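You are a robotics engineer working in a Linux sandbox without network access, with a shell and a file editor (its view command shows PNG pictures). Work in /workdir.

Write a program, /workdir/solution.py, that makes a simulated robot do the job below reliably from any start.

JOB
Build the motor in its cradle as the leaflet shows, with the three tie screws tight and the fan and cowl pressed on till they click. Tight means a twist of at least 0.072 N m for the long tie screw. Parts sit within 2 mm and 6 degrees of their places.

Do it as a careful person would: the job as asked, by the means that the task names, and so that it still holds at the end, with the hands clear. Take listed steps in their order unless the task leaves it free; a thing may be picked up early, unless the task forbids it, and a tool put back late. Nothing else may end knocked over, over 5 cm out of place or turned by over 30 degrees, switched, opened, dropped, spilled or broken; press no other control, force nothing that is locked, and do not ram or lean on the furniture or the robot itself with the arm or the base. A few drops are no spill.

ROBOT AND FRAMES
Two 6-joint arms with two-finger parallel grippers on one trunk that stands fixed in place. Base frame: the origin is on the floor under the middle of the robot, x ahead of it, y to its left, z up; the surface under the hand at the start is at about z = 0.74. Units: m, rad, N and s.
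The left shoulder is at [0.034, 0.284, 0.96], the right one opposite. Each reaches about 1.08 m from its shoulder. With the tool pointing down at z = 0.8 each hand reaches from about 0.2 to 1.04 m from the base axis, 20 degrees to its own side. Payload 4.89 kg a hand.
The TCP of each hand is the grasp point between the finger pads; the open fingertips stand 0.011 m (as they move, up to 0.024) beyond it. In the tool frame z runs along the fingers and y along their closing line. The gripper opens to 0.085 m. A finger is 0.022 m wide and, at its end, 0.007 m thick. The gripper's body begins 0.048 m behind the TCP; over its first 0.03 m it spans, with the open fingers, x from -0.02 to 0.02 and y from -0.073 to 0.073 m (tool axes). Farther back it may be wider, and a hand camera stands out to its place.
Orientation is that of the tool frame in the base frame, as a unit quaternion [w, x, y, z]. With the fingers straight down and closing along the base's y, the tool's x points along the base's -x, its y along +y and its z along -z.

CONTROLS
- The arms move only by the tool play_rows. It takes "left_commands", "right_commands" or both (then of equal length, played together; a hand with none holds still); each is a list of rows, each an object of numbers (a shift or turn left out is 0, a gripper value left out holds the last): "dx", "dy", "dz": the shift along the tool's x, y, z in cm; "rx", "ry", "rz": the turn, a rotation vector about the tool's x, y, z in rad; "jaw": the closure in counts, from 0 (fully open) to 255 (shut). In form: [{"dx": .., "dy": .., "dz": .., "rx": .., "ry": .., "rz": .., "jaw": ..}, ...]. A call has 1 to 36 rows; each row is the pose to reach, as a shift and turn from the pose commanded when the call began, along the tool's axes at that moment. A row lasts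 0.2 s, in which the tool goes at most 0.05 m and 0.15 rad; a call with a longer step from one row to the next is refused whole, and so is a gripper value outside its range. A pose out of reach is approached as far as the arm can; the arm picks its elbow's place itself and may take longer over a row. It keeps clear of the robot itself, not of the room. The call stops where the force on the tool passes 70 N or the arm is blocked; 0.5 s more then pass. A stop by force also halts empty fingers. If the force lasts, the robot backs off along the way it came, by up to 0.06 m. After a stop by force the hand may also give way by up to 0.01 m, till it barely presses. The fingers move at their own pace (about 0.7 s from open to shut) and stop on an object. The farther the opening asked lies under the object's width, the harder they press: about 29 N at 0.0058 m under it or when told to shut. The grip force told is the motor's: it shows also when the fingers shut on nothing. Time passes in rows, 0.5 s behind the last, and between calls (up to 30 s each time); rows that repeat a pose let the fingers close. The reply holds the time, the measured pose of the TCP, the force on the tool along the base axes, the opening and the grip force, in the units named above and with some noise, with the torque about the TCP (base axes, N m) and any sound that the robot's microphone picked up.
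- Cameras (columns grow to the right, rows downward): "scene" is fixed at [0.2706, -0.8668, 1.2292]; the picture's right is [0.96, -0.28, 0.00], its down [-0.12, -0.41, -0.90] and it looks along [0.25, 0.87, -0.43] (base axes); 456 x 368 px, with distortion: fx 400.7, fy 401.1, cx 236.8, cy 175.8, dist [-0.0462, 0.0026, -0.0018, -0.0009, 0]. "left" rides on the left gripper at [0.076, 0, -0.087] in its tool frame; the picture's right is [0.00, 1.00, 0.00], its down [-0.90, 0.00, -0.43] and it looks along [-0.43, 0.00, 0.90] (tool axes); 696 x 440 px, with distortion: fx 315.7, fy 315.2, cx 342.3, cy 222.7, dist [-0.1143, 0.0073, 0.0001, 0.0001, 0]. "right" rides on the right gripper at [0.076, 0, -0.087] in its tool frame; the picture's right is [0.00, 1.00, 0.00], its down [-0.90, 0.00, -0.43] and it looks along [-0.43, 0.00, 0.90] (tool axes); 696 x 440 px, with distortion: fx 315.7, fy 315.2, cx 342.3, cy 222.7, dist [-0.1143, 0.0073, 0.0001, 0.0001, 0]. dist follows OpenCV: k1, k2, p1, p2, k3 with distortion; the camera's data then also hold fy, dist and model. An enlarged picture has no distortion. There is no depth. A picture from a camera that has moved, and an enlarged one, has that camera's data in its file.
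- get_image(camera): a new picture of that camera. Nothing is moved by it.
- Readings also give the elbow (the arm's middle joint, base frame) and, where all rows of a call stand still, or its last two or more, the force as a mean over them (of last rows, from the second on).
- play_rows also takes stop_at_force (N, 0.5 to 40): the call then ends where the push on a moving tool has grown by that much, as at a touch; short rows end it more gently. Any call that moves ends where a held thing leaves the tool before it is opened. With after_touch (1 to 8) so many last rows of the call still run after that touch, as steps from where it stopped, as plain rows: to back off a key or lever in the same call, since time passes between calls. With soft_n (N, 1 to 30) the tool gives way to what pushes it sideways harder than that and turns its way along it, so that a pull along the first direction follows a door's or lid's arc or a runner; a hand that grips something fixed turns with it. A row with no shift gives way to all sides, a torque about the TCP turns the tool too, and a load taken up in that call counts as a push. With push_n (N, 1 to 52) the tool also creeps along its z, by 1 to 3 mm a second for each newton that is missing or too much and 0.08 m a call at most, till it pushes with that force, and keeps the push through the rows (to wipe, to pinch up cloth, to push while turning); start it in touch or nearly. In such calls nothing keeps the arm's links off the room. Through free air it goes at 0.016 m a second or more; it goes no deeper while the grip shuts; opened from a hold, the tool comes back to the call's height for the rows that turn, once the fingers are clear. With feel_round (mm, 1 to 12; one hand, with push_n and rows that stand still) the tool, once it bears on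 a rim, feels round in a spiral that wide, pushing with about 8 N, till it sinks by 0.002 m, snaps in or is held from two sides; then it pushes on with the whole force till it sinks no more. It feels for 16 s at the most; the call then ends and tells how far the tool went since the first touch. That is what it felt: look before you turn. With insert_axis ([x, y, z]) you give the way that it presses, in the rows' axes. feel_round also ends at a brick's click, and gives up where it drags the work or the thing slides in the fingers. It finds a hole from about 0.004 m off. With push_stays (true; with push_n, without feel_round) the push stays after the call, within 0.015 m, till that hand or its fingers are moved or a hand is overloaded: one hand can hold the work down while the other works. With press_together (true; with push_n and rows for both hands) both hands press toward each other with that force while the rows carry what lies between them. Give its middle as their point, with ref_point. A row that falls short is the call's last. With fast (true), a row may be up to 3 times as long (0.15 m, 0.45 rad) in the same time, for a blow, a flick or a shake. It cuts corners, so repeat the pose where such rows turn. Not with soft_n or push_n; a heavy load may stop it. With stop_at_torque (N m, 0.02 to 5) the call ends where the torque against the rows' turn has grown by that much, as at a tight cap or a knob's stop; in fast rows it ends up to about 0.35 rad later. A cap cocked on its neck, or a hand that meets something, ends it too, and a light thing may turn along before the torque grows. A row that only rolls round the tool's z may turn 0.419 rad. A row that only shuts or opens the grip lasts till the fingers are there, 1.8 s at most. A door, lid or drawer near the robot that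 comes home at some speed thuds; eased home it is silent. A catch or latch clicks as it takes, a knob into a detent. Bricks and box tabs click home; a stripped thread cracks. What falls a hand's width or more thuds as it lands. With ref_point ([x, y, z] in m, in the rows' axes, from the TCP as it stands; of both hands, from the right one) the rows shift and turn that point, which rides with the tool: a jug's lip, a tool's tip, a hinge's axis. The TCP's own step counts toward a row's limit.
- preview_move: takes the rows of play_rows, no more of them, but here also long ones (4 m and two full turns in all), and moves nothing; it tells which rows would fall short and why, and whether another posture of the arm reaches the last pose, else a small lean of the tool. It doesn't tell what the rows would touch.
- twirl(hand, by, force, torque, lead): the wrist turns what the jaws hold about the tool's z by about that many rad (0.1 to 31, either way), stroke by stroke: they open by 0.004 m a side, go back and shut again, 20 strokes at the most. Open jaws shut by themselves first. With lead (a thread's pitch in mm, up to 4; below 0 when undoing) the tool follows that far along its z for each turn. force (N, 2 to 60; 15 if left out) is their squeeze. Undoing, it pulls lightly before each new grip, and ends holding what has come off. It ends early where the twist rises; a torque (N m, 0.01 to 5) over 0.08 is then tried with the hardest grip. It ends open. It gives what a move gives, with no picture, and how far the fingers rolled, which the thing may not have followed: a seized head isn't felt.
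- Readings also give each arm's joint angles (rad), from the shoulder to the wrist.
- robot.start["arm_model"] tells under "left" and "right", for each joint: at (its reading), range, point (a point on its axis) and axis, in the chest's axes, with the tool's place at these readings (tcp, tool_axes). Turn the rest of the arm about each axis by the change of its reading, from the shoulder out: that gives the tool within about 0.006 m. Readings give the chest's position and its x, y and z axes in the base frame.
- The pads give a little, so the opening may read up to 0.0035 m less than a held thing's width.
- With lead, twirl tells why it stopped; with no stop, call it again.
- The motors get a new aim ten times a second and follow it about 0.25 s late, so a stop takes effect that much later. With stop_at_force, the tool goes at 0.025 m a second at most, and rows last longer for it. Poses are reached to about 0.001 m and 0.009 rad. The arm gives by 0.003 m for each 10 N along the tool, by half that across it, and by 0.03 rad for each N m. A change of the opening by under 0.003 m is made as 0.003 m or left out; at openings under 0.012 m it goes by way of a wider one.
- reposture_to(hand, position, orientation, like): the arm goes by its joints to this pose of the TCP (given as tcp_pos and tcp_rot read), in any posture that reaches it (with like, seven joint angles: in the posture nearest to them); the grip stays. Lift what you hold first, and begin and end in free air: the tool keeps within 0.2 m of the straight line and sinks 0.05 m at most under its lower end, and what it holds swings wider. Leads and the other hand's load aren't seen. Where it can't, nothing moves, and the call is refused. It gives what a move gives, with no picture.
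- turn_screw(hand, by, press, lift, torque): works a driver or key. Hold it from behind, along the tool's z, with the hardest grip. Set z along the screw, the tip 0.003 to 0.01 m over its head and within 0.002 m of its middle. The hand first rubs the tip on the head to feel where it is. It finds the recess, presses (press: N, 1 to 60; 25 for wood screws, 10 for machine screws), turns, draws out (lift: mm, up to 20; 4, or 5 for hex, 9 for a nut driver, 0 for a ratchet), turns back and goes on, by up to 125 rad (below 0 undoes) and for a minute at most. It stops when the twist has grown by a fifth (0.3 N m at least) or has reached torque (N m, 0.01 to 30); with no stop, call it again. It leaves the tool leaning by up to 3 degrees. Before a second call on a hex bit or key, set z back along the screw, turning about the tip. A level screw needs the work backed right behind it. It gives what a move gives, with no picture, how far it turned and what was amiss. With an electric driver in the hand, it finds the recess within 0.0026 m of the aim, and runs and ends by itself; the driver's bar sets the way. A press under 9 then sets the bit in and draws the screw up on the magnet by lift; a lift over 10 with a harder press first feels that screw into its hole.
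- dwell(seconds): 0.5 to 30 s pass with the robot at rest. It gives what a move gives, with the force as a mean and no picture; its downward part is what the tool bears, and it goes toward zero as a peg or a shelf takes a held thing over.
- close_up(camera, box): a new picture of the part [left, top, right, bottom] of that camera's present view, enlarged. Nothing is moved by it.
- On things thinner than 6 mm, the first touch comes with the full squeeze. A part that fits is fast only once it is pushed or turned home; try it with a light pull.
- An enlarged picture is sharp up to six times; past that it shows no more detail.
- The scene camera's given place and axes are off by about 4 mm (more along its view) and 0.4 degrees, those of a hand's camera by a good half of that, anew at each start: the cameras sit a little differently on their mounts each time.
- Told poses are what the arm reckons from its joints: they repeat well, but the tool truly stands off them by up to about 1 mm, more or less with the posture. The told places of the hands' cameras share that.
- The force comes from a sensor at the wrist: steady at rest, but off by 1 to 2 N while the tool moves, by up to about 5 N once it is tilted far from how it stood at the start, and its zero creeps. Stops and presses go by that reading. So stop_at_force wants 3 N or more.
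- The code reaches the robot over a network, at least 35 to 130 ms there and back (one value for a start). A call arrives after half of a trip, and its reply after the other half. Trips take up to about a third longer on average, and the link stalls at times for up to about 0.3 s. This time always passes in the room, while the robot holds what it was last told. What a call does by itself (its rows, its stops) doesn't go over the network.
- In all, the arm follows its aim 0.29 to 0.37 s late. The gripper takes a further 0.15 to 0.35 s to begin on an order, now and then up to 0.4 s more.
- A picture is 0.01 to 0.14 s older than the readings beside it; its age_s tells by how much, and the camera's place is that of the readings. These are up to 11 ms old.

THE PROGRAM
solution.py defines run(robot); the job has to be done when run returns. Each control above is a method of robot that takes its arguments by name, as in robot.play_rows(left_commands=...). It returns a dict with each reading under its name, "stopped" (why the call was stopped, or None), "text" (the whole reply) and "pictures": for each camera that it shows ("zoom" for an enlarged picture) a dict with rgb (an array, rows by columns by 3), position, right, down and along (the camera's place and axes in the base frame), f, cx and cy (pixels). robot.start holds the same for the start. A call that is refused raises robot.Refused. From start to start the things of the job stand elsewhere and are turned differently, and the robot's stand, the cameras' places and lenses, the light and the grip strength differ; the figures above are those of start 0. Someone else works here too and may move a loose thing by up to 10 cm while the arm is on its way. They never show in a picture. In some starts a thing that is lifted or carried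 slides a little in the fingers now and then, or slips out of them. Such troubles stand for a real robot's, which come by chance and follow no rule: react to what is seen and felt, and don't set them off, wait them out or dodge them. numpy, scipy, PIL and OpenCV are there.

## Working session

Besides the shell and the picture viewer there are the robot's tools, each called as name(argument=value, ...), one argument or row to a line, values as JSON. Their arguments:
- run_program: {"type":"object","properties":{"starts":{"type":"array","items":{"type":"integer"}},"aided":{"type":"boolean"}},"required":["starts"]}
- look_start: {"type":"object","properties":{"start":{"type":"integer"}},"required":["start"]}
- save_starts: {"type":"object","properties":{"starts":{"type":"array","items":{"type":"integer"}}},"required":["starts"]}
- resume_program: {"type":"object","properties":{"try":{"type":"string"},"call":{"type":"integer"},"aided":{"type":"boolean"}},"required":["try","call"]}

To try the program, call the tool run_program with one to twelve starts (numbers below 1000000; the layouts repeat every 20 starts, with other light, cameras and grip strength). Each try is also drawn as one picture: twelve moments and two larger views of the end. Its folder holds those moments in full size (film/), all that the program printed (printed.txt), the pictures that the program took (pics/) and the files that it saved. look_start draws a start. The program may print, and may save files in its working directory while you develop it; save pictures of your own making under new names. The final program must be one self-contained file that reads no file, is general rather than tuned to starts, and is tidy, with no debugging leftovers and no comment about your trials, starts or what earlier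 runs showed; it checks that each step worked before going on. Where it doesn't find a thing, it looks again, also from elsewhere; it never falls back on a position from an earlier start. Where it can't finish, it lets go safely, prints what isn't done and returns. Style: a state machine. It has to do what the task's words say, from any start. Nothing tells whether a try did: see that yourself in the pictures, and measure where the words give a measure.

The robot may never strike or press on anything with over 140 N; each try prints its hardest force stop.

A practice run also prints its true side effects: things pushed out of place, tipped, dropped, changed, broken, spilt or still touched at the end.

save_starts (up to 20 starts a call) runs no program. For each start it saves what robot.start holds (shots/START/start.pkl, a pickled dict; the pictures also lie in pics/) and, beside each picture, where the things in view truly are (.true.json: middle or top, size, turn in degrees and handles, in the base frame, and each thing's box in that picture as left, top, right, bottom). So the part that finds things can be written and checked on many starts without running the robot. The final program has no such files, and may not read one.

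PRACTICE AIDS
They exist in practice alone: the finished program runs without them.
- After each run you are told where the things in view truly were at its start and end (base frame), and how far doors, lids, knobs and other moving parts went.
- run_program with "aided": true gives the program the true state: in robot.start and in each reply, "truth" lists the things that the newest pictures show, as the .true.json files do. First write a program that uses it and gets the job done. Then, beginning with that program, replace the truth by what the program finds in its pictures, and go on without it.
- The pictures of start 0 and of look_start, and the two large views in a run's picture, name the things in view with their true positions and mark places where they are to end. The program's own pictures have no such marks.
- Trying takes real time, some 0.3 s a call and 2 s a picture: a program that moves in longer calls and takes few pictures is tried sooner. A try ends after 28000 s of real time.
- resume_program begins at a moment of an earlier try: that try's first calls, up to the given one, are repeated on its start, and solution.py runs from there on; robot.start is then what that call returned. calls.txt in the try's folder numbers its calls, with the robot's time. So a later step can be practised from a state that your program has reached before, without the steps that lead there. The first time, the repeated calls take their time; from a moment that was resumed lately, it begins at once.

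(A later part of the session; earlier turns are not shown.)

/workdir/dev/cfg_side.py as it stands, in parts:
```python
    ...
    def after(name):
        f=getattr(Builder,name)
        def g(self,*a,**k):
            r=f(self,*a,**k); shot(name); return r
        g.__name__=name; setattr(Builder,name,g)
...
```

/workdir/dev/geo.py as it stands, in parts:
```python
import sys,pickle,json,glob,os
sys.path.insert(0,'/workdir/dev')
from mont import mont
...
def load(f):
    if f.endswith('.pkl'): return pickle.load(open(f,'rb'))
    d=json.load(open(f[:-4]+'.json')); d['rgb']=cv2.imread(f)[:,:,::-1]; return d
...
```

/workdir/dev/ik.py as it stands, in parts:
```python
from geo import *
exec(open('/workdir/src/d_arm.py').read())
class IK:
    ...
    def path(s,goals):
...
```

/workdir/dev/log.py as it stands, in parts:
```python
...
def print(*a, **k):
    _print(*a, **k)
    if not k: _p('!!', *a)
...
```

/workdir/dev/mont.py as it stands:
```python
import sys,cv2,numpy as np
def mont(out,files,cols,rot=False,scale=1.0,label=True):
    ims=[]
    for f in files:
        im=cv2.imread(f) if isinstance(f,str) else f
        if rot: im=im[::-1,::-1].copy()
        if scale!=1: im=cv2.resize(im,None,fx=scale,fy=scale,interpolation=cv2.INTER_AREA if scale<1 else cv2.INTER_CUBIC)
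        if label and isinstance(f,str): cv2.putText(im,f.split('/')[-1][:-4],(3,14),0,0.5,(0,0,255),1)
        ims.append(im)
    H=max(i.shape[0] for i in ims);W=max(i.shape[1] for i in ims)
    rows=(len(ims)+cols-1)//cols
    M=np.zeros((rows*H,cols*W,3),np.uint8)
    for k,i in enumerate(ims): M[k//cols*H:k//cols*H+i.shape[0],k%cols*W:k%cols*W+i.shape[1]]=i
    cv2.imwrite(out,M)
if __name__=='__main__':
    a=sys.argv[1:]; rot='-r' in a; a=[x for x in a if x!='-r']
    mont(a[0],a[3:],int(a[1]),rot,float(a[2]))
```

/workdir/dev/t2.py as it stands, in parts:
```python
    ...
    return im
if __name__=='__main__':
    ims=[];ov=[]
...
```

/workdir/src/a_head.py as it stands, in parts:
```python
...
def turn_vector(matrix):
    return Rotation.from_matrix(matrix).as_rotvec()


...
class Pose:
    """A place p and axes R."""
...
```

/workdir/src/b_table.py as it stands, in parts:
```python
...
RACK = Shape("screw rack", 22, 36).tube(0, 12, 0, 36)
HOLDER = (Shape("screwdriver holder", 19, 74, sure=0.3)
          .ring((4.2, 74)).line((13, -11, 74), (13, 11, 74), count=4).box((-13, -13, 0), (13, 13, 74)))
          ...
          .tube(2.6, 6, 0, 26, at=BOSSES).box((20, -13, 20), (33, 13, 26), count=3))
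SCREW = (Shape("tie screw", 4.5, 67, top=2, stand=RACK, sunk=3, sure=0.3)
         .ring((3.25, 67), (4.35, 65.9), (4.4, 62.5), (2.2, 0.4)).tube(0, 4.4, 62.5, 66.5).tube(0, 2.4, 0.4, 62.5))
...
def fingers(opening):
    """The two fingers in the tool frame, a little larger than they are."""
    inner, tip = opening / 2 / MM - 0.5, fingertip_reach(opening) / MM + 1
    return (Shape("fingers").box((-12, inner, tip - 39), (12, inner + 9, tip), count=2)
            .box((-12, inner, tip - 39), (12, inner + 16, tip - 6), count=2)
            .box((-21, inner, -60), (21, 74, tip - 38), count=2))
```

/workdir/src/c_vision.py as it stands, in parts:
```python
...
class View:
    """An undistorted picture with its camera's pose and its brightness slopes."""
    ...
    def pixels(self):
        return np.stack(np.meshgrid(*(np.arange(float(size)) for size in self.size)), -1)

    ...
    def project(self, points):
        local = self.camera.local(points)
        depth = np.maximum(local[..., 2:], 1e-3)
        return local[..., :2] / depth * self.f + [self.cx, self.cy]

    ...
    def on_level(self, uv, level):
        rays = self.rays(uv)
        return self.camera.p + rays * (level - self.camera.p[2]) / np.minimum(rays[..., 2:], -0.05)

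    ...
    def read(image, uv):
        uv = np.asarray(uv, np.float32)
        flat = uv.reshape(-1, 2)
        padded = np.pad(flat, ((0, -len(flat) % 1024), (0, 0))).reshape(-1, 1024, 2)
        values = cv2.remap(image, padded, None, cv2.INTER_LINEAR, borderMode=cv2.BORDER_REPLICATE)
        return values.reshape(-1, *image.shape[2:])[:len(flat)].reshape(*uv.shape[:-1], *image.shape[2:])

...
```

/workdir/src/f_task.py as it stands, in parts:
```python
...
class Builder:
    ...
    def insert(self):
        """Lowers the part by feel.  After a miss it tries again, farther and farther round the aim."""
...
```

```bash
cd /workdir && sed -n '/== grip seal/,/#309/p' runs/035_start1005/log.txt | cut -c1-330; sed -n '/== grip seal/,/#303/p' runs/035_start1001/log.txt | cut -c1-250;  sed -n '/== grip seal/,/#308/p' runs/035_start1006/log.txt | cut -c1-250; grep -l "left the tool" runs/035*/log.txt;  for s in 1001 1002 1003 1004 1005 1006; do grep "left the tool" runs/035_start$s/log.txt | cut -c1-200; done
```

```text
== grip seal  (call 286, t 478)
  #287 t479 r play_rows n2  -> (282.1 -230.3 48.6) h-0.0 lean(-0.1 0.2) F[-0.3, 1.2, -0.1] M[-0.16, -0.07, 0.01] w34.4 g0 
  #288 t481 r play_rows n6 {'stop_at_force': 6} -> (282.2 -230.1 26.7) h-0.0 lean(-0.1 0.2) F[-0.3, 1.0, 0.2] M[-0.15, -0.06, 0.02] w34.4 g0 
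     truth seal (283 -230 6) yaw -99.0 tilt 4
  #289 t482 r play_rows n1  -> (282.3 -230.1 26.6) h-0.0 lean(-0.1 0.2) F[-0.2, 1.3, 0.4] M[-0.19, -0.04, 0.02] w19.2 g6 
     truth seal (283 -230 18) yaw -99.0 tilt 4
  #290 t484 r play_rows n3  -> (282.2 -230.1 38.6) h-0.0 lean(-0.1 0.2) F[-0.4, 1.4, -1.0] M[-0.19, -0.08, -0.01] w19.2 g6 
    hold [-0.08  0.   25.84] (0.0 0.0)
     truth seal (629 234 14) yaw 129.0 tilt 80
  #291 t487 r play_rows n14  -> (454.6 26.0 192.3) h-0.0 lean(0.0 -0.2) F[-0.5, 0.7, -0.5] M[-0.08, -0.11, 0.01] w36.8 g0 
     truth seal (635 324 4) yaw 91.0 tilt 180
  #292 t490 r dwell n0 {'seconds': 2.0} -> (454.7 26.0 192.3) h-0.1 lean(-0.0 -0.2) F[-0.4, 0.5, -0.4] M[-0.05, -0.1, 0.01] w36.8 g0 
  #293 t491 r play_rows n3  -> (455.0 26.2 252.2) h-0.1 lean(-0.0 -0.2) F[-0.2, 0.7, 0.0] M[-0.09, -0.04, -0.01] w36.8 g0 
  #294 t493 r play_rows n5  -> (474.8 26.2 209.9) h-0.0 lean(0.0 -0.2) F[-0.1, 0.9, -0.4] M[-0.12, -0.04, 0.02] w84.8 g0 
ZOO seal 0.98 ('(635.0 324.0 4.0)', 91.0, 180)
  #297 t496 r play_rows n13  -> (608.4 283.5 219.3) h-0.1 lean(0.2 0.2) F[0.1, 0.4, -0.2] M[-0.06, -0.02, -0.01] w84.8 g0 right hand out of reach, approached as far as the arm can: row 10 (row 10: joint 3 at its end (1 is at the shoulder); short by 0.013 m and 0.0 rad)
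  #298 t499 r play_rows n12  -> (586.7 206.4 187.3) h70.0 lean(0.1 -0.1) F[0.1, 0.9, 0.0] M[-0.13, 0.0, 0.01] w84.8 g0 
== choose fan  (call 298, t 499)
  preview every row is in reach
== sight fan  (call 299, t 499)
  #300 t503 r play_rows n15  -> (451.7 -22.4 207.0) h-22.6 lean(0.0 0.1) F[-0.1, 0.6, -0.6] M[-0.08, -0.04, 0.01] w84.8 g0 
   fit m049 rotor score 0.57 at (454.8 25.2 16.4) yaw 0.2 tilt (0.1 -0.1) moved [ 0.04 -0.16  0.06] dyaw 0.0 measure
== locate fan  (call 302, t 503)
  #303 t507 r play_rows n11  -> (390.6 -267.0 102.8) h-17.0 lean(0.3 -0.2) F[-0.3, 0.7, -0.3] M[-0.1, -0.06, 0.0] w60.0 g0 
   fit m050 fan score 0.72 at (407.0 -227.1 0.8) yaw 5.8 tilt (-0.0 0.0) moved [-5.35 -0.46 -0.26] dyaw 0.1 measure
  #305 t509 r play_rows n5  -> (385.9 -267.7 45.1) h-17.0 lean(0.3 -0.2) F[0.0, 0.9, 0.1] M[-0.12, -0.04, 0.0] w60.0 g0 
   fit m051 fan score 0.61 at (407.4 -227.3 0.4) yaw 6.0 tilt (0.0 0.0) moved [ 0.34 -0.19 -0.37] dyaw 0.1 measure
== grip fan  (call 306, t 509)
  #307 t510 r play_rows n2  -> (385.9 -267.8 45.2) h-16.4 lean(0.0 0.3) F[0.1, 0.7, 0.2] M[-0.09, -0.01, 0.01] w60.0 g0 
  #308 t512 r play_rows n7 {'stop_at_force': 6} -> (386.7 -267.3 31.4) h-16.4 lean(0.1 0.5) F[-0.9, 0.9, 0.0] M[-0.13, -0.16, -0.01] w60.0 g0 stopped in row 6 (right hand): the force on the tool changed by as much as was asked; the commanded pose now lies on the row's line, as far along as the tool got
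  #309 t513 r play_rows n2  -> (386.2 -267.3 47.7) h-16.4 lean(0.0 0.2) F[-0.7, 1.4, -1.0] M[-0.2, -0.14, 0.0] w60.0 g0 
== grip seal  (call 295, t 442)
  #296 t444 r play_rows n2  -> (364.3 -192.4 47.0) h-45.0 lean(-0.1 0.1) F[-0.2, -0.1, 0.4] M[0.02, -0.02, -0.01] w34.4 g0 
  #297 t445 r play_rows n6 {'stop_at_force': 6} -> (363.4 -192.1 26.3) h-45.0 lean(-0.1 0.1) F[-0.1, 0.2, 0.9] M[-0.05, 0.01, 0.0] w34.4 g0 
  #298 t446 r play_rows n2  -> (364.5 -192.3 26.2) h-45.0 lean(-0.1 0.1) F[0.1, 0.2, 0.6] M[-0.02, 0.02, 0.0] w34.4 g0 
     truth seal (365 -192 5) yaw -101.0 tilt 3
  #299 t448 r play_rows n1  -> (364.5 -192.3 26.2) h-45.0 lean(-0.1 0.1) F[0.1, 0.1, 0.6] M[-0.02, 0.02, 0.01] w18.4 g15 
     truth seal (364 -193 4) yaw -104.0 tilt 0
  #300 t449 r play_rows n3  -> (364.6 -192.4 38.4) h-45.0 lean(-0.1 0.1) F[-0.1, 0.1, 0.2] M[-0.02, 0.0, 0.0] w17.2 g0 stopped in row 3 (right hand): the held thing left the tool; the commanded pose is now the measured one
    hold [ 0.42  0.   25.86] (0.1 0.0)
  #301 t452 r play_rows n12  -> (454.6 24.5 192.5) h-0.1 lean(0.0 0.0) F[-0.3, 0.1, 0.0] M[0.0, -0.03, -0.01] w36.4 g0 
  #302 t455 r dwell n0 {'seconds': 2.0} -> (454.6 24.4 192.6) h-0.1 lean(0.0 0.0) F[-0.3, 0.0, 0.0] M[0.0, -0.03, -0.01] w36.4 g0 
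  #303 t456 r play_rows n3  -> (454.7 24.4 252.8) h-0.1 lean(0.1 0.1) F[-0.5, 0.0, -0.3] M[-0.02, -0.06, -0.01] w36.4 g0 
== grip seal  (call 299, t 505)
  #300 t506 r play_rows n2  -> (404.2 -284.0 47.4) h14.9 lean(-0.1 -0.1) F[-0.1, 0.8, 0.0] M[-0.1, -0.02, 0.02] w33.9 g0 
  #301 t508 r play_rows n6 {'stop_at_force': 6} -> (404.9 -284.5 26.8) h14.9 lean(-0.1 -0.1) F[0.0, 0.7, 0.2] M[-0.08, 0.01, 0.03] w33.9 g0 
  #302 t510 r play_rows n1  -> (404.9 -284.5 26.8) h14.9 lean(-0.1 -0.1) F[0.1, 1.0, -0.3] M[-0.14, 0.02, 0.02] w18.9 g5 
     truth seal (404 -285 17) yaw -106.0 tilt 0
  #303 t511 r play_rows n3  -> (404.8 -284.5 38.4) h14.9 lean(-0.1 -0.1) F[0.3, 0.6, -0.8] M[-0.07, 0.04, 0.01] w18.9 g6 
    hold [ 0.39  0.37 26.33] (0.0 0.0)
     truth seal (286 -68 10) yaw 5.0 tilt 90
  #304 t514 r play_rows n14  -> (454.8 24.2 193.3) h0.2 lean(-0.1 -0.0) F[0.0, 0.5, -0.3] M[-0.06, -0.01, 0.02] w36.9 g0 heard: thud
     truth seal (254 -71 10) yaw -175.0 tilt 90
  #305 t517 r dwell n0 {'seconds': 2.0} -> (454.8 24.1 193.4) h0.2 lean(-0.1 -0.0) F[0.4, 0.5, -0.1] M[-0.06, 0.04, 0.02] w36.9 g0 
  #306 t518 r play_rows n3  -> (454.5 24.0 253.9) h0.2 lean(-0.1 -0.0) F[0.1, 0.6, -0.8] M[-0.08, 0.01, 0.0] w36.9 g0 
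  #307 t521 r play_rows n5  -> (473.6 24.9 210.7) h-0.3 lean(0.1 -0.0) F[0.3, 1.2, -0.1] M[-0.18, 0.03, 0.02] w84.3 g0 
ZOO seal 0.87 ('(254.0 -71.0 10.0)', -175.0, 90)
  #310 t524 r play_rows n10  -> (248.7 -72.1 221.6) h-0.3 lean(0.1 0.1) F[0.8, 0.4, -0.9] M[-0.04, 0.11, 0.02] w84.3 g0 
  #312 t527 r play_rows n12  -> (227.5 -146.2 190.4) h69.9 lean(0.2 0.1) F[0.3, 1.1, 0.0] M[-0.15, 0.04, 0.02] w84.3 g0 
== choose fan  (call 313, t 527)
  preview every row is in reach
== sight fan  (call 314, t 527)
  #315 t530 r play_rows n12  -> (472.6 32.3 210.6) h22.6 lean(-0.0 0.2) F[0.1, 0.3, -0.1] M[-0.05, 0.01, 0.02] w84.3 g0 
   fit m055 rotor score 0.64 at (455.6 26.5 17.0) yaw -0.1 tilt (-0.3 -0.3) moved [0.16 0.08 0.01] dyaw -0.0 measure
== locate fan  (call 317, t 530)
  #318 t534 r play_rows n11  -> (378.9 -200.8 107.6) h9.3 lean(0.2 0.1) F[-0.3, 1.2, -0.2] M[-0.16, -0.03, 0.02] w59.7 g0 
   fit m056 fan score 0.78 at (377.1 -199.8 0.5) yaw -12.5 tilt (-0.0 -0.0) moved [-1.56  1.18 -0.25] dyaw 0.8 measure
  #320 t536 r play_rows n5  -> (376.8 -199.9 48.7) h9.9 lean(0.1 0.1) F[-0.3, 0.8, -0.1] M[-0.11, -0.05, 0.03] w59.7 g0 
   fit m057 fan score 0.65 at (377.3 -199.8 0.3) yaw -12.5 tilt (-0.0 -0.1) moved [ 0.13 -0.02 -0.2 ] dyaw -0.0 measure
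== grip fan  (call 321, t 536)
  #322 t538 r play_rows n2  -> (376.9 -200.0 48.8) h9.9 lean(0.1 0.1) F[-0.1, 0.4, 0.0] M[-0.04, -0.01, 0.03] w59.7 g0 
  #323 t540 r play_rows n7 {'stop_at_force': 6} -> (377.3 -199.9 23.3) h9.9 lean(0.1 0.1) F[0.0, 1.1, -0.3] M[-0.15, 0.01, 0.03] w59.7 g0 
  #324 t542 r play_rows n1  -> (377.5 -199.8 24.2) h9.9 lean(0.1 0.1) F[-0.1, 0.8, 2.2] M[-0.13, 0.05, 0.02] w42.9 g20 
     truth fan (376 -200 18) yaw -57.0 tilt 0
  #325 t543 r play_rows n3  -> (377.3 -199.8 36.1) h9.9 lean(0.1 0.1) F[0.5, 0.4, -0.6] M[-0.05, 0.07, 0.01] w42.9 g21 
    hold [ 0.3   0.37 23.86] (-0.1 -0.0)
     truth screw (471 -83 3) yaw 36.0 tilt 88
     truth fan (419 -66 6) yaw -58.0 tilt 0
  #326 t546 r play_rows n13  -> (454.9 24.6 189.9) h0.3 lean(-0.0 0.1) F[0.3, 0.9, -0.8] M[-0.13, 0.04, 0.01] w62.1 g0 heard: thud
  #327 t549 r dwell n0 {'seconds': 2.0} -> (454.9 24.5 189.9) h0.3 lean(-0.0 0.1) F[0.2, 0.6, -0.7] M[-0.09, 0.01, 0.0] w62.1 g0 
  #328 t550 r play_rows n3  -> (454.9 25.3 250.1) h0.3 lean(-0.0 0.2) F[0.0, 0.9, -0.3] M[-0.12, -0.01, 0.0] w62.1 g0 
  #329 t553 r play_rows n6  -> (472.3 32.2 210.2) h22.4 lean(-0.2 -0.0) F[-0.1, 0.5, 0.0] M[-0.07, -0.02, 0.03] w84.9 g0 
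ZOO fan 0.57 ('(419.0 -66.0 6.0)', -58.0, 0)
  #332 t555 r play_rows n7  -> (413.0 -66.1 221.3) h-0.0 lean(0.1 -0.2) F[-0.3, 1.2, 0.2] M[-0.17, -0.04, 0.01] w84.9 g0 
  #334 t558 r play_rows n12  -> (391.9 -142.7 190.0) h70.1 lean(0.2 -0.3) F[0.2, 1.5, 0.1] M[-0.2, 0.04, 0.03] w84.9 g0 
== choose cowl  (call 335, t 558)
  preview every row is in reach
== sight cowl  (call 336, t 558)
  #337 t562 r play_rows n14  -> (473.1 20.8 210.7) h-11.8 lean(0.1 -0.1) F[0.2, 0.8, -0.4] M[-0.12, 0.01, 0.02] w84.9 g0 
   fit m058 end shield score 0.74 at (455.4 26.4 87.4) yaw -1.4 tilt (-0.3 -0.1) moved [ 0.11  0.67 -0.02] dyaw -1.3 measure
== locate cowl  (call 339, t 562)
  #340 t566 r play_rows n15  -> (359.9 -354.5 105.1) h0.1 lean(-0.1 0.1) F[-0.1, 1.3, -0.1] M[-0.17, -0.02, 0.03] w72.0 g0 
   fit m059 cowl score 0.61 at (359.5 -352.2 0.3) yaw 5.6 tilt (-0.0 0.0) moved [-0.82  2.17 -0.53] dyaw -6.2 measure
  #342 t569 r play_rows n4  -> (359.6 -351.9 73.1) h0.1 lean(-0.1 0.1) F[0.3, 0.1, 0.3] M[-0.01, 0.05, 0.03] w72.0 g0 
   fit m060 cowl score 0.57 at (359.9 -352.3 -0.0) yaw 5.6 tilt (0.0 -0.0) moved [ 0.35 -0.09 -0.28] dyaw 0.1 measure
== grip cowl  (call 343, t 569)
  #344 t570 r play_rows n2  -> (360.5 -352.3 73.3) h0.1 lean(-0.1 0.1) F[0.3, 1.0, 0.0] M[-0.14, 0.04, 0.02] w72.0 g0 
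  #345 t573 r play_rows n10 {'stop_at_force': 6} -> (360.2 -352.7 32.5) h0.1 lean(-0.1 0.1) F[0.1, 0.4, -0.2] M[-0.06, 0.01, 0.03] w72.0 g0 
  #346 t575 r play_rows n1  -> (360.1 -352.7 32.5) h0.1 lean(-0.1 0.1) F[0.1, 1.1, -0.2] M[-0.15, 0.02, 0.03] w57.6 g36 
     truth cowl (359 -353 32) yaw -84.0 tilt 0
  #347 t576 r play_rows n3  -> (360.4 -352.7 45.1) h0.1 lean(-0.1 0.1) F[0.1, 0.0, -1.2] M[0.01, 0.02, -0.01] w57.6 g35 
    hold [ 0.16  0.37 32.53] (0.1 -0.0)
     truth cowl (419 -84 26) yaw -80.0 tilt 13
  #348 t580 r play_rows n16  -> (454.8 24.6 199.5) h0.0 lean(-0.2 -0.2) F[-0.5, 0.1, -0.2] M[-0.02, -0.09, 0.01] w73.5 g0 heard: thud
  #349 t583 r dwell n0 {'seconds': 2.0} -> (454.8 24.5 199.6) h0.0 lean(-0.2 -0.2) F[-0.5, 0.5, -0.1] M[-0.08, -0.09, 0.01] w73.5 g0 
  #350 t584 r play_rows n3  -> (455.0 25.1 259.7) h-0.0 lean(0.0 -0.1) F[0.0, 0.8, -0.1] M[-0.12, -0.01, 0.0] w73.5 g0 
  #351 t586 r play_rows n5  -> (473.2 20.7 210.6) h-11.6 lean(0.2 -0.0) F[-0.5, 0.9, -0.2] M[-0.13, -0.07, 0.03] w84.9 g0 
ZOO cowl 0.61 ('(419.0 -84.0 26.0)', -80.0, 13)
  #354 t589 r play_rows n7  -> (418.4 -84.2 221.8) h-0.3 lean(-0.0 -0.3) F[0.1, 0.9, -0.4] M[-0.12, 0.02, 0.01] w84.9 g0 
  #356 t592 r play_rows n12  -> (395.2 -151.9 192.4) h69.9 lean(0.0 0.2) F[-0.8, 1.4, -0.4] M[-0.2, -0.11, 0.02] w84.9 g0 
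== choose   (call 357, t 592)
== finish   (call 357, t 592)
  #358 t596 r play_rows n17  -> (380.0 -579.9 380.5) h0.1 lean(0.1 0.1) F[-0.3, 0.9, -0.2] M[-0.13, -0.03, 0.0] w84.9 g0 
!! The motor is built.
!! calls 358 t 596.3 todo []
runs/035_start0/log.txt
runs/035_start1001/log.txt
runs/035_start1004/log.txt
  #300 t449 r play_rows n3  -> (364.6 -192.4 38.4) h-45.0 lean(-0.1 0.1) F[-0.1, 0.1, 0.2] M[-0.02, 0.0, 0.0] w17.2 g0 stopped in row 3 (right hand): the held thing left the tool; the commanded pose i
  #305 t488 r play_rows n1  -> (290.3 -246.2 27.2) h0.1 lean(-12.0 -0.0) F[0.0, -1.0, 0.6] M[0.14, -0.02, -0.03] w18.7 g5 stopped in row 1 (right hand): the held thing left the tool; the commanded pos
```

```bash
cd /workdir && for f in $(grep -l "== grip seal" runs/*/log.txt); do echo $f; sed -n '/== grip seal/,/== insert/p' $f | grep -v "^==\|preview\|hold \[" | head -8 | sed -e 's/ M\[[^]]*\]//' -e 's/play_rows //' -e 's/lean([^)]*)//' | cut -c1-130; done 2>/dev/null | head -150
```

```text
runs/021_start0/log.txt
  #281 t900 r n2  -> (423.8 -266.8 47.7) h-0.0  F[-0.3, -0.6, 0.0] w34.3 g0 
  #282 t902 r n6 {'stop_at_force': 6} -> (424.6 -267.1 26.8) h-0.0  F[-0.4, -0.6, -0.1] w34.3 g0 
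  #283 t903 r n2  -> (423.9 -265.7 26.8) h-0.0  F[-0.2, -0.5, -0.3] w34.3 g0 
  #284 t905 r n1  -> (423.9 -265.7 26.8) h-0.0  F[-0.3, -0.6, -0.2] w16.3 g29 
  #285 t906 r n3  -> (424.1 -265.7 36.6) h-0.0  F[-0.3, -0.2, -0.2] w16.3 g28 
   fit m012 seal score 0.23 at (424.7 -265.0 10.7) yaw 0.0 tilt (0.1 -0.0) moved [0.51 0.75 0.04] dyaw -0.0 check_hold
  #287 t910 r n16  -> (505.4 25.0 197.6) h-0.0  F[-0.1, -0.6, -0.5] w16.3 g28 
   fit m013 rotor score 0.71 at (456.0 24.7 16.4) yaw 0.2 tilt (0.0 -0.0) moved [-0.04 -0.45  0.02] dyaw 0.0 measure
runs/029_start0/log.txt
  #236 t420 r n2  -> (424.1 -266.8 47.5) h-0.0  F[-0.3, -0.3, 0.2] w34.0 g0 
  #237 t422 r n6 {'stop_at_force': 6} -> (424.3 -266.0 26.9) h-0.0  F[-0.2, -0.2, -0.1] w34.0 g0 
  #238 t423 r n1  -> (424.3 -266.1 26.9) h-0.0  F[-0.3, -0.3, 0.1] w19.6 g4 
  #239 t424 r n3  -> (424.5 -266.1 36.8) h-0.0  F[-0.6, -0.3, -0.3] w19.6 g4 
   fit m003 seal score 0.27 at (425.3 -265.3 10.8) yaw -0.0 tilt (-0.6 -0.0) moved [0.97 0.77 0.05] dyaw -0.0 check_hold
  #241 t428 r n16  -> (506.4 25.6 197.7) h-0.0  F[-0.6, -0.5, 0.0] w19.6 g3 
   fit m004 rotor score 0.72 at (455.8 24.6 16.4) yaw 0.2 tilt (0.0 -0.0) moved [-0.24 -0.6   0.02] dyaw 0.0 measure
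  #243 t430 r n5  -> (455.7 24.6 180.1) h-0.0  F[-0.7, -0.1, 0.3] w19.6 g3 
runs/030_start0/log.txt
  #236 t420 r n2  -> (423.9 -265.6 47.9) h-0.0  F[-0.6, -0.3, -0.1] w34.0 g0 
  #237 t422 r n6 {'stop_at_force': 6} -> (424.0 -266.4 26.4) h-0.0  F[-0.2, -0.5, -0.3] w34.0 g0 
  #238 t424 r n1  -> (424.0 -266.4 26.3) h-0.0  F[-0.1, 0.0, -0.3] w18.9 g0 stopped in row 1 (right hand): the held thing left the
  #239 t426 r n1  -> (424.0 -266.4 26.3) h-0.0  F[-0.3, -0.5, -0.3] w34.0 g0 
  #240 t427 r n2  -> (424.4 -266.6 47.8) h-0.0  F[-0.5, -0.2, -0.1] w34.0 g0 
!! the seal didn't come between the fingers; trying again
  #242 t428 r n5  -> (423.9 -266.7 109.8) h-0.0  F[-0.3, -0.4, -0.3] w34.0 g0 
   fit m003 seal score 0.82 at (424.0 -266.0 0.9) yaw 0.0 tilt (0.1 -0.0) moved [-0.14  0.11  0.  ] dyaw 0.0 measure
runs/031_start0/log.txt
  #236 t420 r n2  -> (423.7 -266.1 47.5) h0.1  F[-0.4, -0.5, 0.0] w34.0 g0 
  #237 t422 r n6 {'stop_at_force': 6} -> (423.9 -266.0 26.5) h0.1  F[-0.2, -0.4, 0.0] w34.0 g0 
  #238 t424 r n1  -> (424.0 -266.0 26.6) h0.2  F[-0.2, -0.5, 0.1] w18.9 g7 
  #239 t425 r n3  -> (424.1 -266.8 36.9) h0.1  F[-0.5, -0.2, -0.4] w18.9 g7 
   fit m003 seal score 0.49 at (424.4 -266.4 11.0) yaw -0.1 tilt (-0.1 -0.0) moved [ 0.4   0.46 -0.12] dyaw -0.0 check_hold
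  #241 t429 r n16  -> (506.6 24.2 198.0) h0.2  F[-0.9, 0.0, -0.4] w18.9 g7 
   fit m004 rotor score 0.75 at (456.0 24.7 16.4) yaw 0.2 tilt (0.0 -0.0) moved [-0.05 -0.53  0.02] dyaw 0.0 measure
  #243 t431 r n5  -> (456.5 23.7 181.5) h0.1  F[-0.5, -0.5, 0.0] w18.9 g7 
runs/035_start10/log.txt
  #375 t1136 r n2  -> (310.9 -238.9 46.9) h0.2  F[-0.8, 0.7, 0.0] w33.9 g0 
  #376 t1138 r n6 {'stop_at_force': 6} -> (311.2 -239.0 26.5) h0.2  F[-0.7, 0.7, -0.2] w33.9 g0 
  #377 t1139 r n1  -> (311.2 -239.0 26.5) h-0.3  F[-0.6, 0.6, -0.2] w19.2 g4 
     truth seal (310 -238 17) yaw -78.0 tilt 0
  #378 t1141 r n3  -> (311.5 -238.9 38.0) h-0.3  F[-0.4, 0.5, -0.9] w19.2 g4 
     truth seal (456 25 172) yaw -78.0 tilt 0
  #379 t1144 r n14  -> (457.1 25.0 193.0) h-0.3  F[-0.6, -0.1, -0.7] w19.2 g5 
   fit m071 seal score 0.51 at (457.2 25.2 166.4) yaw 0.0 tilt (0.2 0.1) moved [ 0.5   0.17 -0.15] dyaw -0.0 <genexpr>
runs/035_start1001/log.txt
  #296 t444 r n2  -> (364.3 -192.4 47.0) h-45.0  F[-0.2, -0.1, 0.4] w34.4 g0 
  #297 t445 r n6 {'stop_at_force': 6} -> (363.4 -192.1 26.3) h-45.0  F[-0.1, 0.2, 0.9] w34.4 g0 
  #298 t446 r n2  -> (364.5 -192.3 26.2) h-45.0  F[0.1, 0.2, 0.6] w34.4 g0 
     truth seal (365 -192 5) yaw -101.0 tilt 3
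  #299 t448 r n1  -> (364.5 -192.3 26.2) h-45.0  F[0.1, 0.1, 0.6] w18.4 g15 
     truth seal (364 -193 4) yaw -104.0 tilt 0
  #300 t449 r n3  -> (364.6 -192.4 38.4) h-45.0  F[-0.1, 0.1, 0.2] w17.2 g0 stopped in row 3 (right hand): the held thing left the
  #301 t452 r n12  -> (454.6 24.5 192.5) h-0.1  F[-0.3, 0.1, 0.0] w36.4 g0 
runs/035_start1002/log.txt
  #299 t480 r n2  -> (291.9 -171.1 47.6) h-0.0  F[0.3, 1.2, -1.2] w34.5 g0 
  #300 t482 r n6 {'stop_at_force': 6} -> (292.3 -171.4 26.5) h-0.0  F[0.2, 0.9, -0.7] w34.5 g0 
     truth seal (292 -171 6) yaw -55.0 tilt 3
  #301 t483 r n1  -> (292.3 -171.4 26.5) h-0.0  F[0.5, 0.8, -0.6] w19.2 g6 
     truth seal (292 -172 17) yaw -55.0 tilt 3
  #302 t485 r n3  -> (292.2 -171.4 38.2) h-0.0  F[0.0, 1.0, -1.7] w19.2 g6 
     truth seal (379 25 10) yaw 66.0 tilt 90
  #303 t488 r n12  -> (454.2 25.2 192.7) h-0.0  F[0.6, 1.3, -1.5] w35.5 g0 
runs/035_start1003/log.txt
  #333 t517 r n2  -> (328.6 -246.5 47.8) h-0.0  F[0.8, -0.3, 0.8] w34.3 g0 
  #334 t519 r n6 {'stop_at_force': 6} -> (328.3 -246.6 26.2) h-0.0  F[0.7, -0.5, 1.1] w34.3 g0 
  #335 t521 r n1  -> (328.3 -246.7 26.2) h-0.0  F[1.0, -0.5, 0.8] w19.2 g4 
     truth seal (328 -246 17) yaw -121.0 tilt 0
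  #336 t522 r n3  -> (328.3 -246.6 38.3) h-0.0  F[0.9, -0.7, 0.8] w19.2 g4 
     truth seal (461 -119 10) yaw -35.0 tilt 90
  #337 t525 r n13  -> (457.1 24.2 192.5) h-0.0  F[-0.2, -0.8, -0.1] w35.6 g0 
  #338 t528 r dwell n0 {'seconds': 2.0} -> (457.1 24.1 192.5) h-0.0  F[-0.1, -0.6, 0.0] w35.6 g0 
runs/035_start1004/log.txt
  #303 t483 r n2  -> (294.6 -246.4 47.6) h0.1  F[-0.1, -0.5, 0.2] w33.6 g0 
  #304 t485 r n6 {'stop_at_force': 6} -> (290.3 -246.2 27.2) h0.1  F[-0.4, -1.3, 0.4] w33.6 g0 
  #305 t488 r n1  -> (290.3 -246.2 27.2) h0.1  F[0.0, -1.0, 0.6] w18.7 g5 stopped in row 1 (right hand): the held thing left the t
     truth seal (284 -246 16) yaw -97.0 tilt 0
  #306 t489 r n3  -> (290.4 -246.5 39.1) h0.1  F[-0.1, -0.5, 0.3] w18.7 g6 
     truth seal (329 -240 24) yaw -97.0 tilt 0
  #308 t491 r n5  -> (335.3 -240.1 46.9) h0.1  F[-0.2, -0.8, 0.0] w18.7 g6 
     truth seal (329 -240 5) yaw -97.0 tilt 0
runs/035_start1005/log.txt
  #287 t479 r n2  -> (282.1 -230.3 48.6) h-0.0  F[-0.3, 1.2, -0.1] w34.4 g0 
  #288 t481 r n6 {'stop_at_force': 6} -> (282.2 -230.1 26.7) h-0.0  F[-0.3, 1.0, 0.2] w34.4 g0 
     truth seal (283 -230 6) yaw -99.0 tilt 4
  #289 t482 r n1  -> (282.3 -230.1 26.6) h-0.0  F[-0.2, 1.3, 0.4] w19.2 g6 
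     truth seal (283 -230 18) yaw -99.0 tilt 4
  #290 t484 r n3  -> (282.2 -230.1 38.6) h-0.0  F[-0.4, 1.4, -1.0] w19.2 g6 
     truth seal (629 234 14) yaw 129.0 tilt 80
  #291 t487 r n14  -> (454.6 26.0 192.3) h-0.0  F[-0.5, 0.7, -0.5] w36.8 g0 
runs/035_start1006/log.txt
  #300 t506 r n2  -> (404.2 -284.0 47.4) h14.9  F[-0.1, 0.8, 0.0] w33.9 g0 
  #301 t508 r n6 {'stop_at_force': 6} -> (404.9 -284.5 26.8) h14.9  F[0.0, 0.7, 0.2] w33.9 g0 
  #302 t510 r n1  -> (404.9 -284.5 26.8) h14.9  F[0.1, 1.0, -0.3] w18.9 g5 
     truth seal (404 -285 17) yaw -106.0 tilt 0
  #303 t511 r n3  -> (404.8 -284.5 38.4) h14.9  F[0.3, 0.6, -0.8] w18.9 g6 
     truth seal (286 -68 10) yaw 5.0 tilt 90
  #304 t514 r n14  -> (454.8 24.2 193.3) h0.2  F[0.0, 0.5, -0.3] w36.9 g0 heard: thud
     truth seal (254 -71 10) yaw -175.0 tilt 90
```

```bash
cd /workdir && cat > dev/zoo.py <<'E'
import sys; sys.path.insert(0,'/workdir/dev')
from geo import *
for _f in ['/workdir/src/d_arm.py','/workdir/src/e_bench.py']: exec(compile(open(_f).read(),_f,'exec'))
SH={s.name:s for s in list(globals().values()) if isinstance(s,Shape)}
def mk(d):
    pic=dict(d['pic']); pic['rgb']=cv2.imdecode(pic['rgb'],1)
    v=View(pic,None,d['tint']); v.camera=Pose(*d['camera']); v.tool=Pose(*d['tool']); v.blockers=[(fingers(d['opening']),v.tool)]; v.rgb=pic['rgb']
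    return v
def zoo(f):
    r=pickle.load(open(f,'rb')); r['shape']=SH[r['shape']]; r['f']=f; r['id']=f.split('_start')[1].replace('/zoo','-')[:-4]
    for k in ('before','after','lookout'):
        if k in r: r[k]=mk(r[k])
    r['views']=[mk(v) for v in r['views']]; r['solids']=[(SH[n],Pose(p,R)) for n,p,R in r['solids']]
    return r
FILES=sorted(glob.glob('/workdir/runs/035_*/zoo*.pkl'))
def bgr(v): return v.rgb[:,:,::-1].copy()
E
python3 - <<'E'
import sys; sys.path.insert(0,'/workdir/dev')
from zoo import *
Z=[zoo(f) for f in FILES]
print(len(Z)); print(Z[1]['truth'])
ims=[]
for r in Z:
    if r['shape'].name in('rotor','screwdriver') and len(r['views'])>1:
        im=bgr(r['views'][1]); cv2.putText(im,r['id'],(3,20),0,0.7,(0,0,255),2); ims.append(im)
print(ims[0].shape)
mont('v/a.jpg',ims,3,scale=0.75)
E
```

```text
55
{'name': 'finned motor stator', 'centre': [0.513, 0.14, 0.773], 'size': [0.058, 0.058, 0.066], 'yaw': -96.0, 'tilt': 0, 'foot_top_z': [0.74, 0.806]}
(441, 696, 3)
```

View /workdir/v/a.jpg

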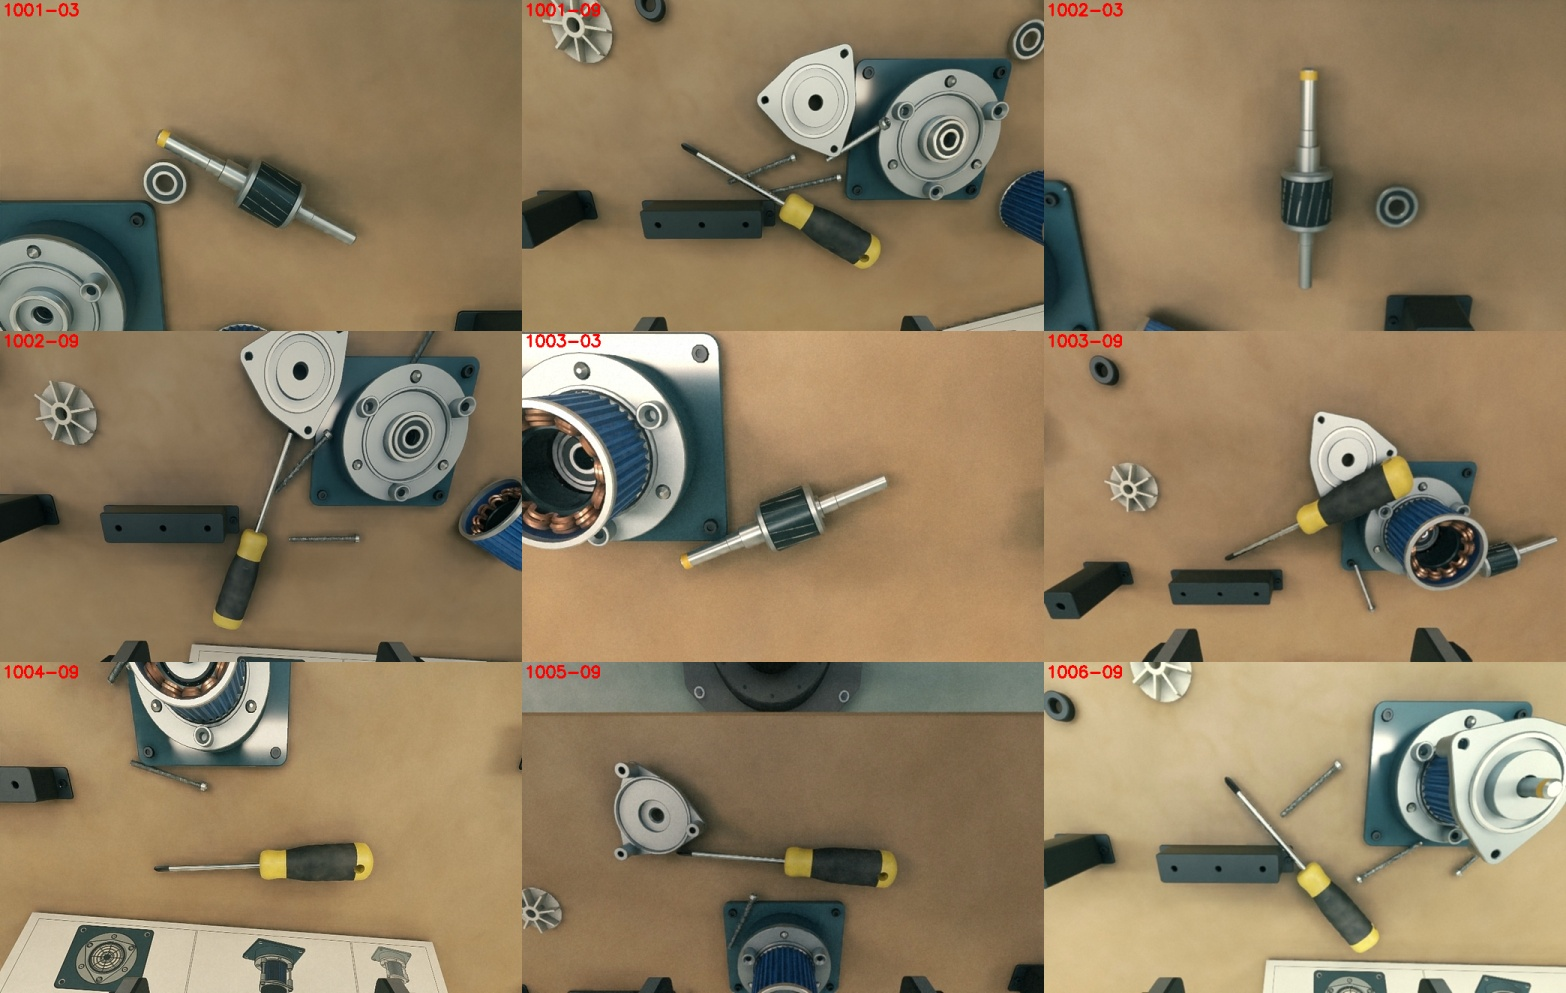

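```bash
cd /workdir && cat > dev/h1.py <<'E'
from zoo import *
def changes(before, after, table):
    uv = after.pixels()
    old = before.read(before.image, before.project(after.on_level(uv, table + 0.03)))
    new = after.image
    old = old * np.median((new+8) / (old+8), axis=(0, 1))
    k = np.ones((3, 3), np.uint8)
    lo, hi = cv2.erode(old, k), cv2.dilate(old, k)
    d = np.maximum(np.log((new + 12) / (hi + 12)), 0) - np.maximum(np.log((lo + 12) / (new + 12)), 0)
    return d
if __name__=='__main__':
    Z=[zoo(f) for f in FILES]
    ims=[]
    for r in Z:
        if r['id'] in sys.argv[1:]:
            a=r['after']; d=changes(r['before'],a,r['table'])
            print(r['id'], (a.camera.p-r['before'].camera.p)*1000, turn_vector(a.camera.R@r['before'].camera.R.T)*1000, np.percentile(np.abs(d).max(2),[50,90,99]))
            im=bgr(a); cv2.putText(im,r['id'],(3,20),0,0.7,(0,0,255),2)
            ims+= [im, np.uint8(np.clip(128+d*300,0,255))[:,:,::-1]]
    mont('v/a.jpg',ims,4,scale=0.66)
E
cd dev && sed -i "s#'v/a.jpg'#'/workdir/v/a.jpg'#" h1.py && python3 h1.py 1001-01 1003-08 1004-08 1006-06 1006-07 1003-11 1005-08 1002-10
```

```text
1001-01 [0.08 0.21 0.5 ] [ 0.22 -2.46 -6.52] [0.01 0.04 0.19]
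1002-10 [-0.81 -0.1  -0.29] [-0.87 -4.97 -0.11] [0.   0.02 0.07]
1003-08 [-1.18  0.39 -0.79] [-3.43 -6.62 -0.21] [0.   0.02 0.08]
1003-11 [ 0.4 -0.5  0.3] [ 1.31  1.49 -1.14] [0.   0.02 0.13]
1004-08 [ 1.2  -0.4   1.01] [ 1.69  6.44 -0.29] [0.   0.02 0.12]
1005-08 [-0.   -0.49  0.2 ] [ 5.71  2.55 -0.39] [0.01 0.03 0.12]
1006-06 [-0.7  0.1  0.8] [-0.91 -1.43  1.16] [0.   0.01 0.05]
1006-07 [-0.5  -0.69 -0.5 ] [ 1.14 -0.67  0.53] [0.   0.03 0.07]
```

View /workdir/v/a.jpg

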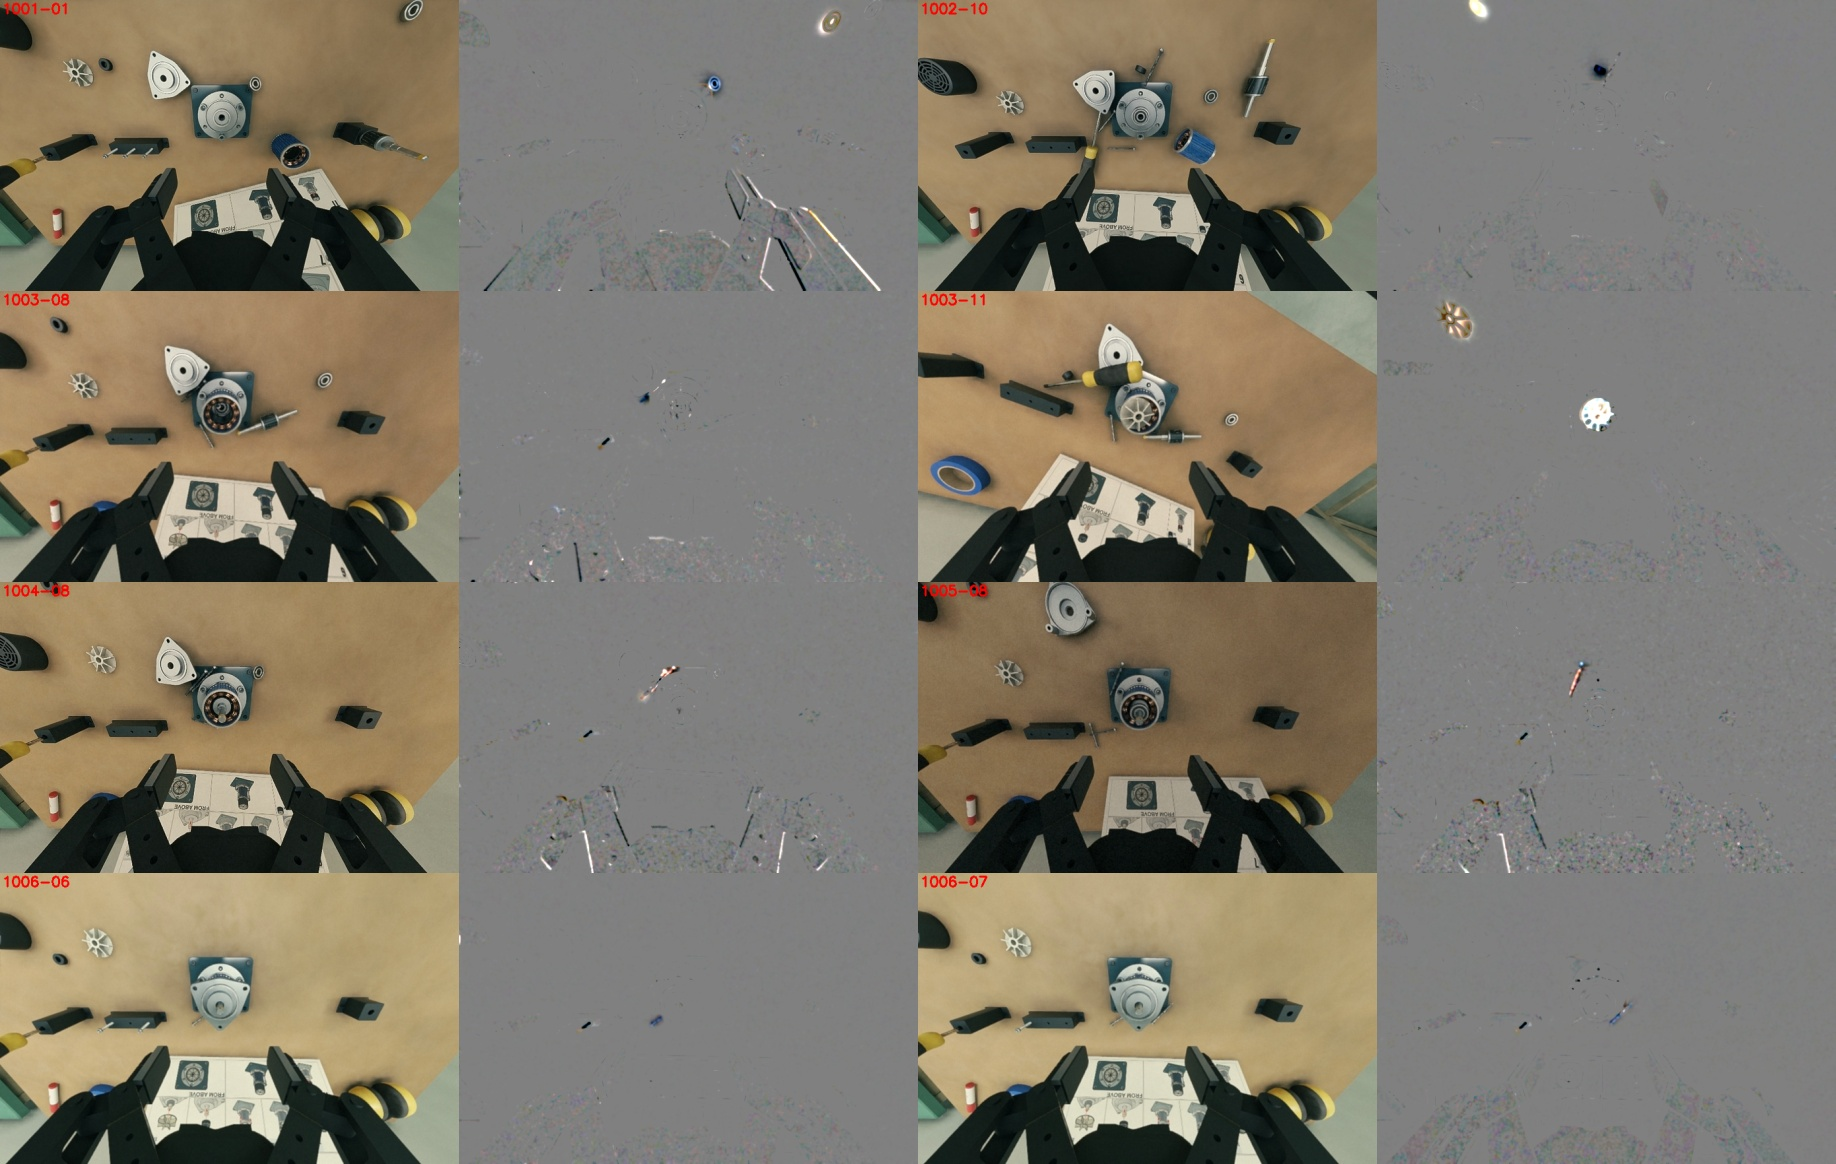

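```bash
cd /workdir/dev && python3 - <<'E'
from zoo import *
Z=[zoo(f) for f in FILES]
ims=[]
for r in Z:
    if r['shape'].name in('tie screw',) and len(r['views'])>1:
        v=r['views'][1]; im=bgr(v); c=v.project(np.array(r['truth']['centre'])).astype(int); x=int(np.clip(c[0]-190,0,696-380)); y=int(np.clip(c[1]-170,0,440-340))
        im=im[y:y+340,x:x+380].copy(); cv2.putText(im,r['id'],(3,20),0,0.7,(0,0,255),2); ims.append(im)
mont('/workdir/v/a.jpg',ims,6,scale=0.75)
E
```

```text
(no output)
```

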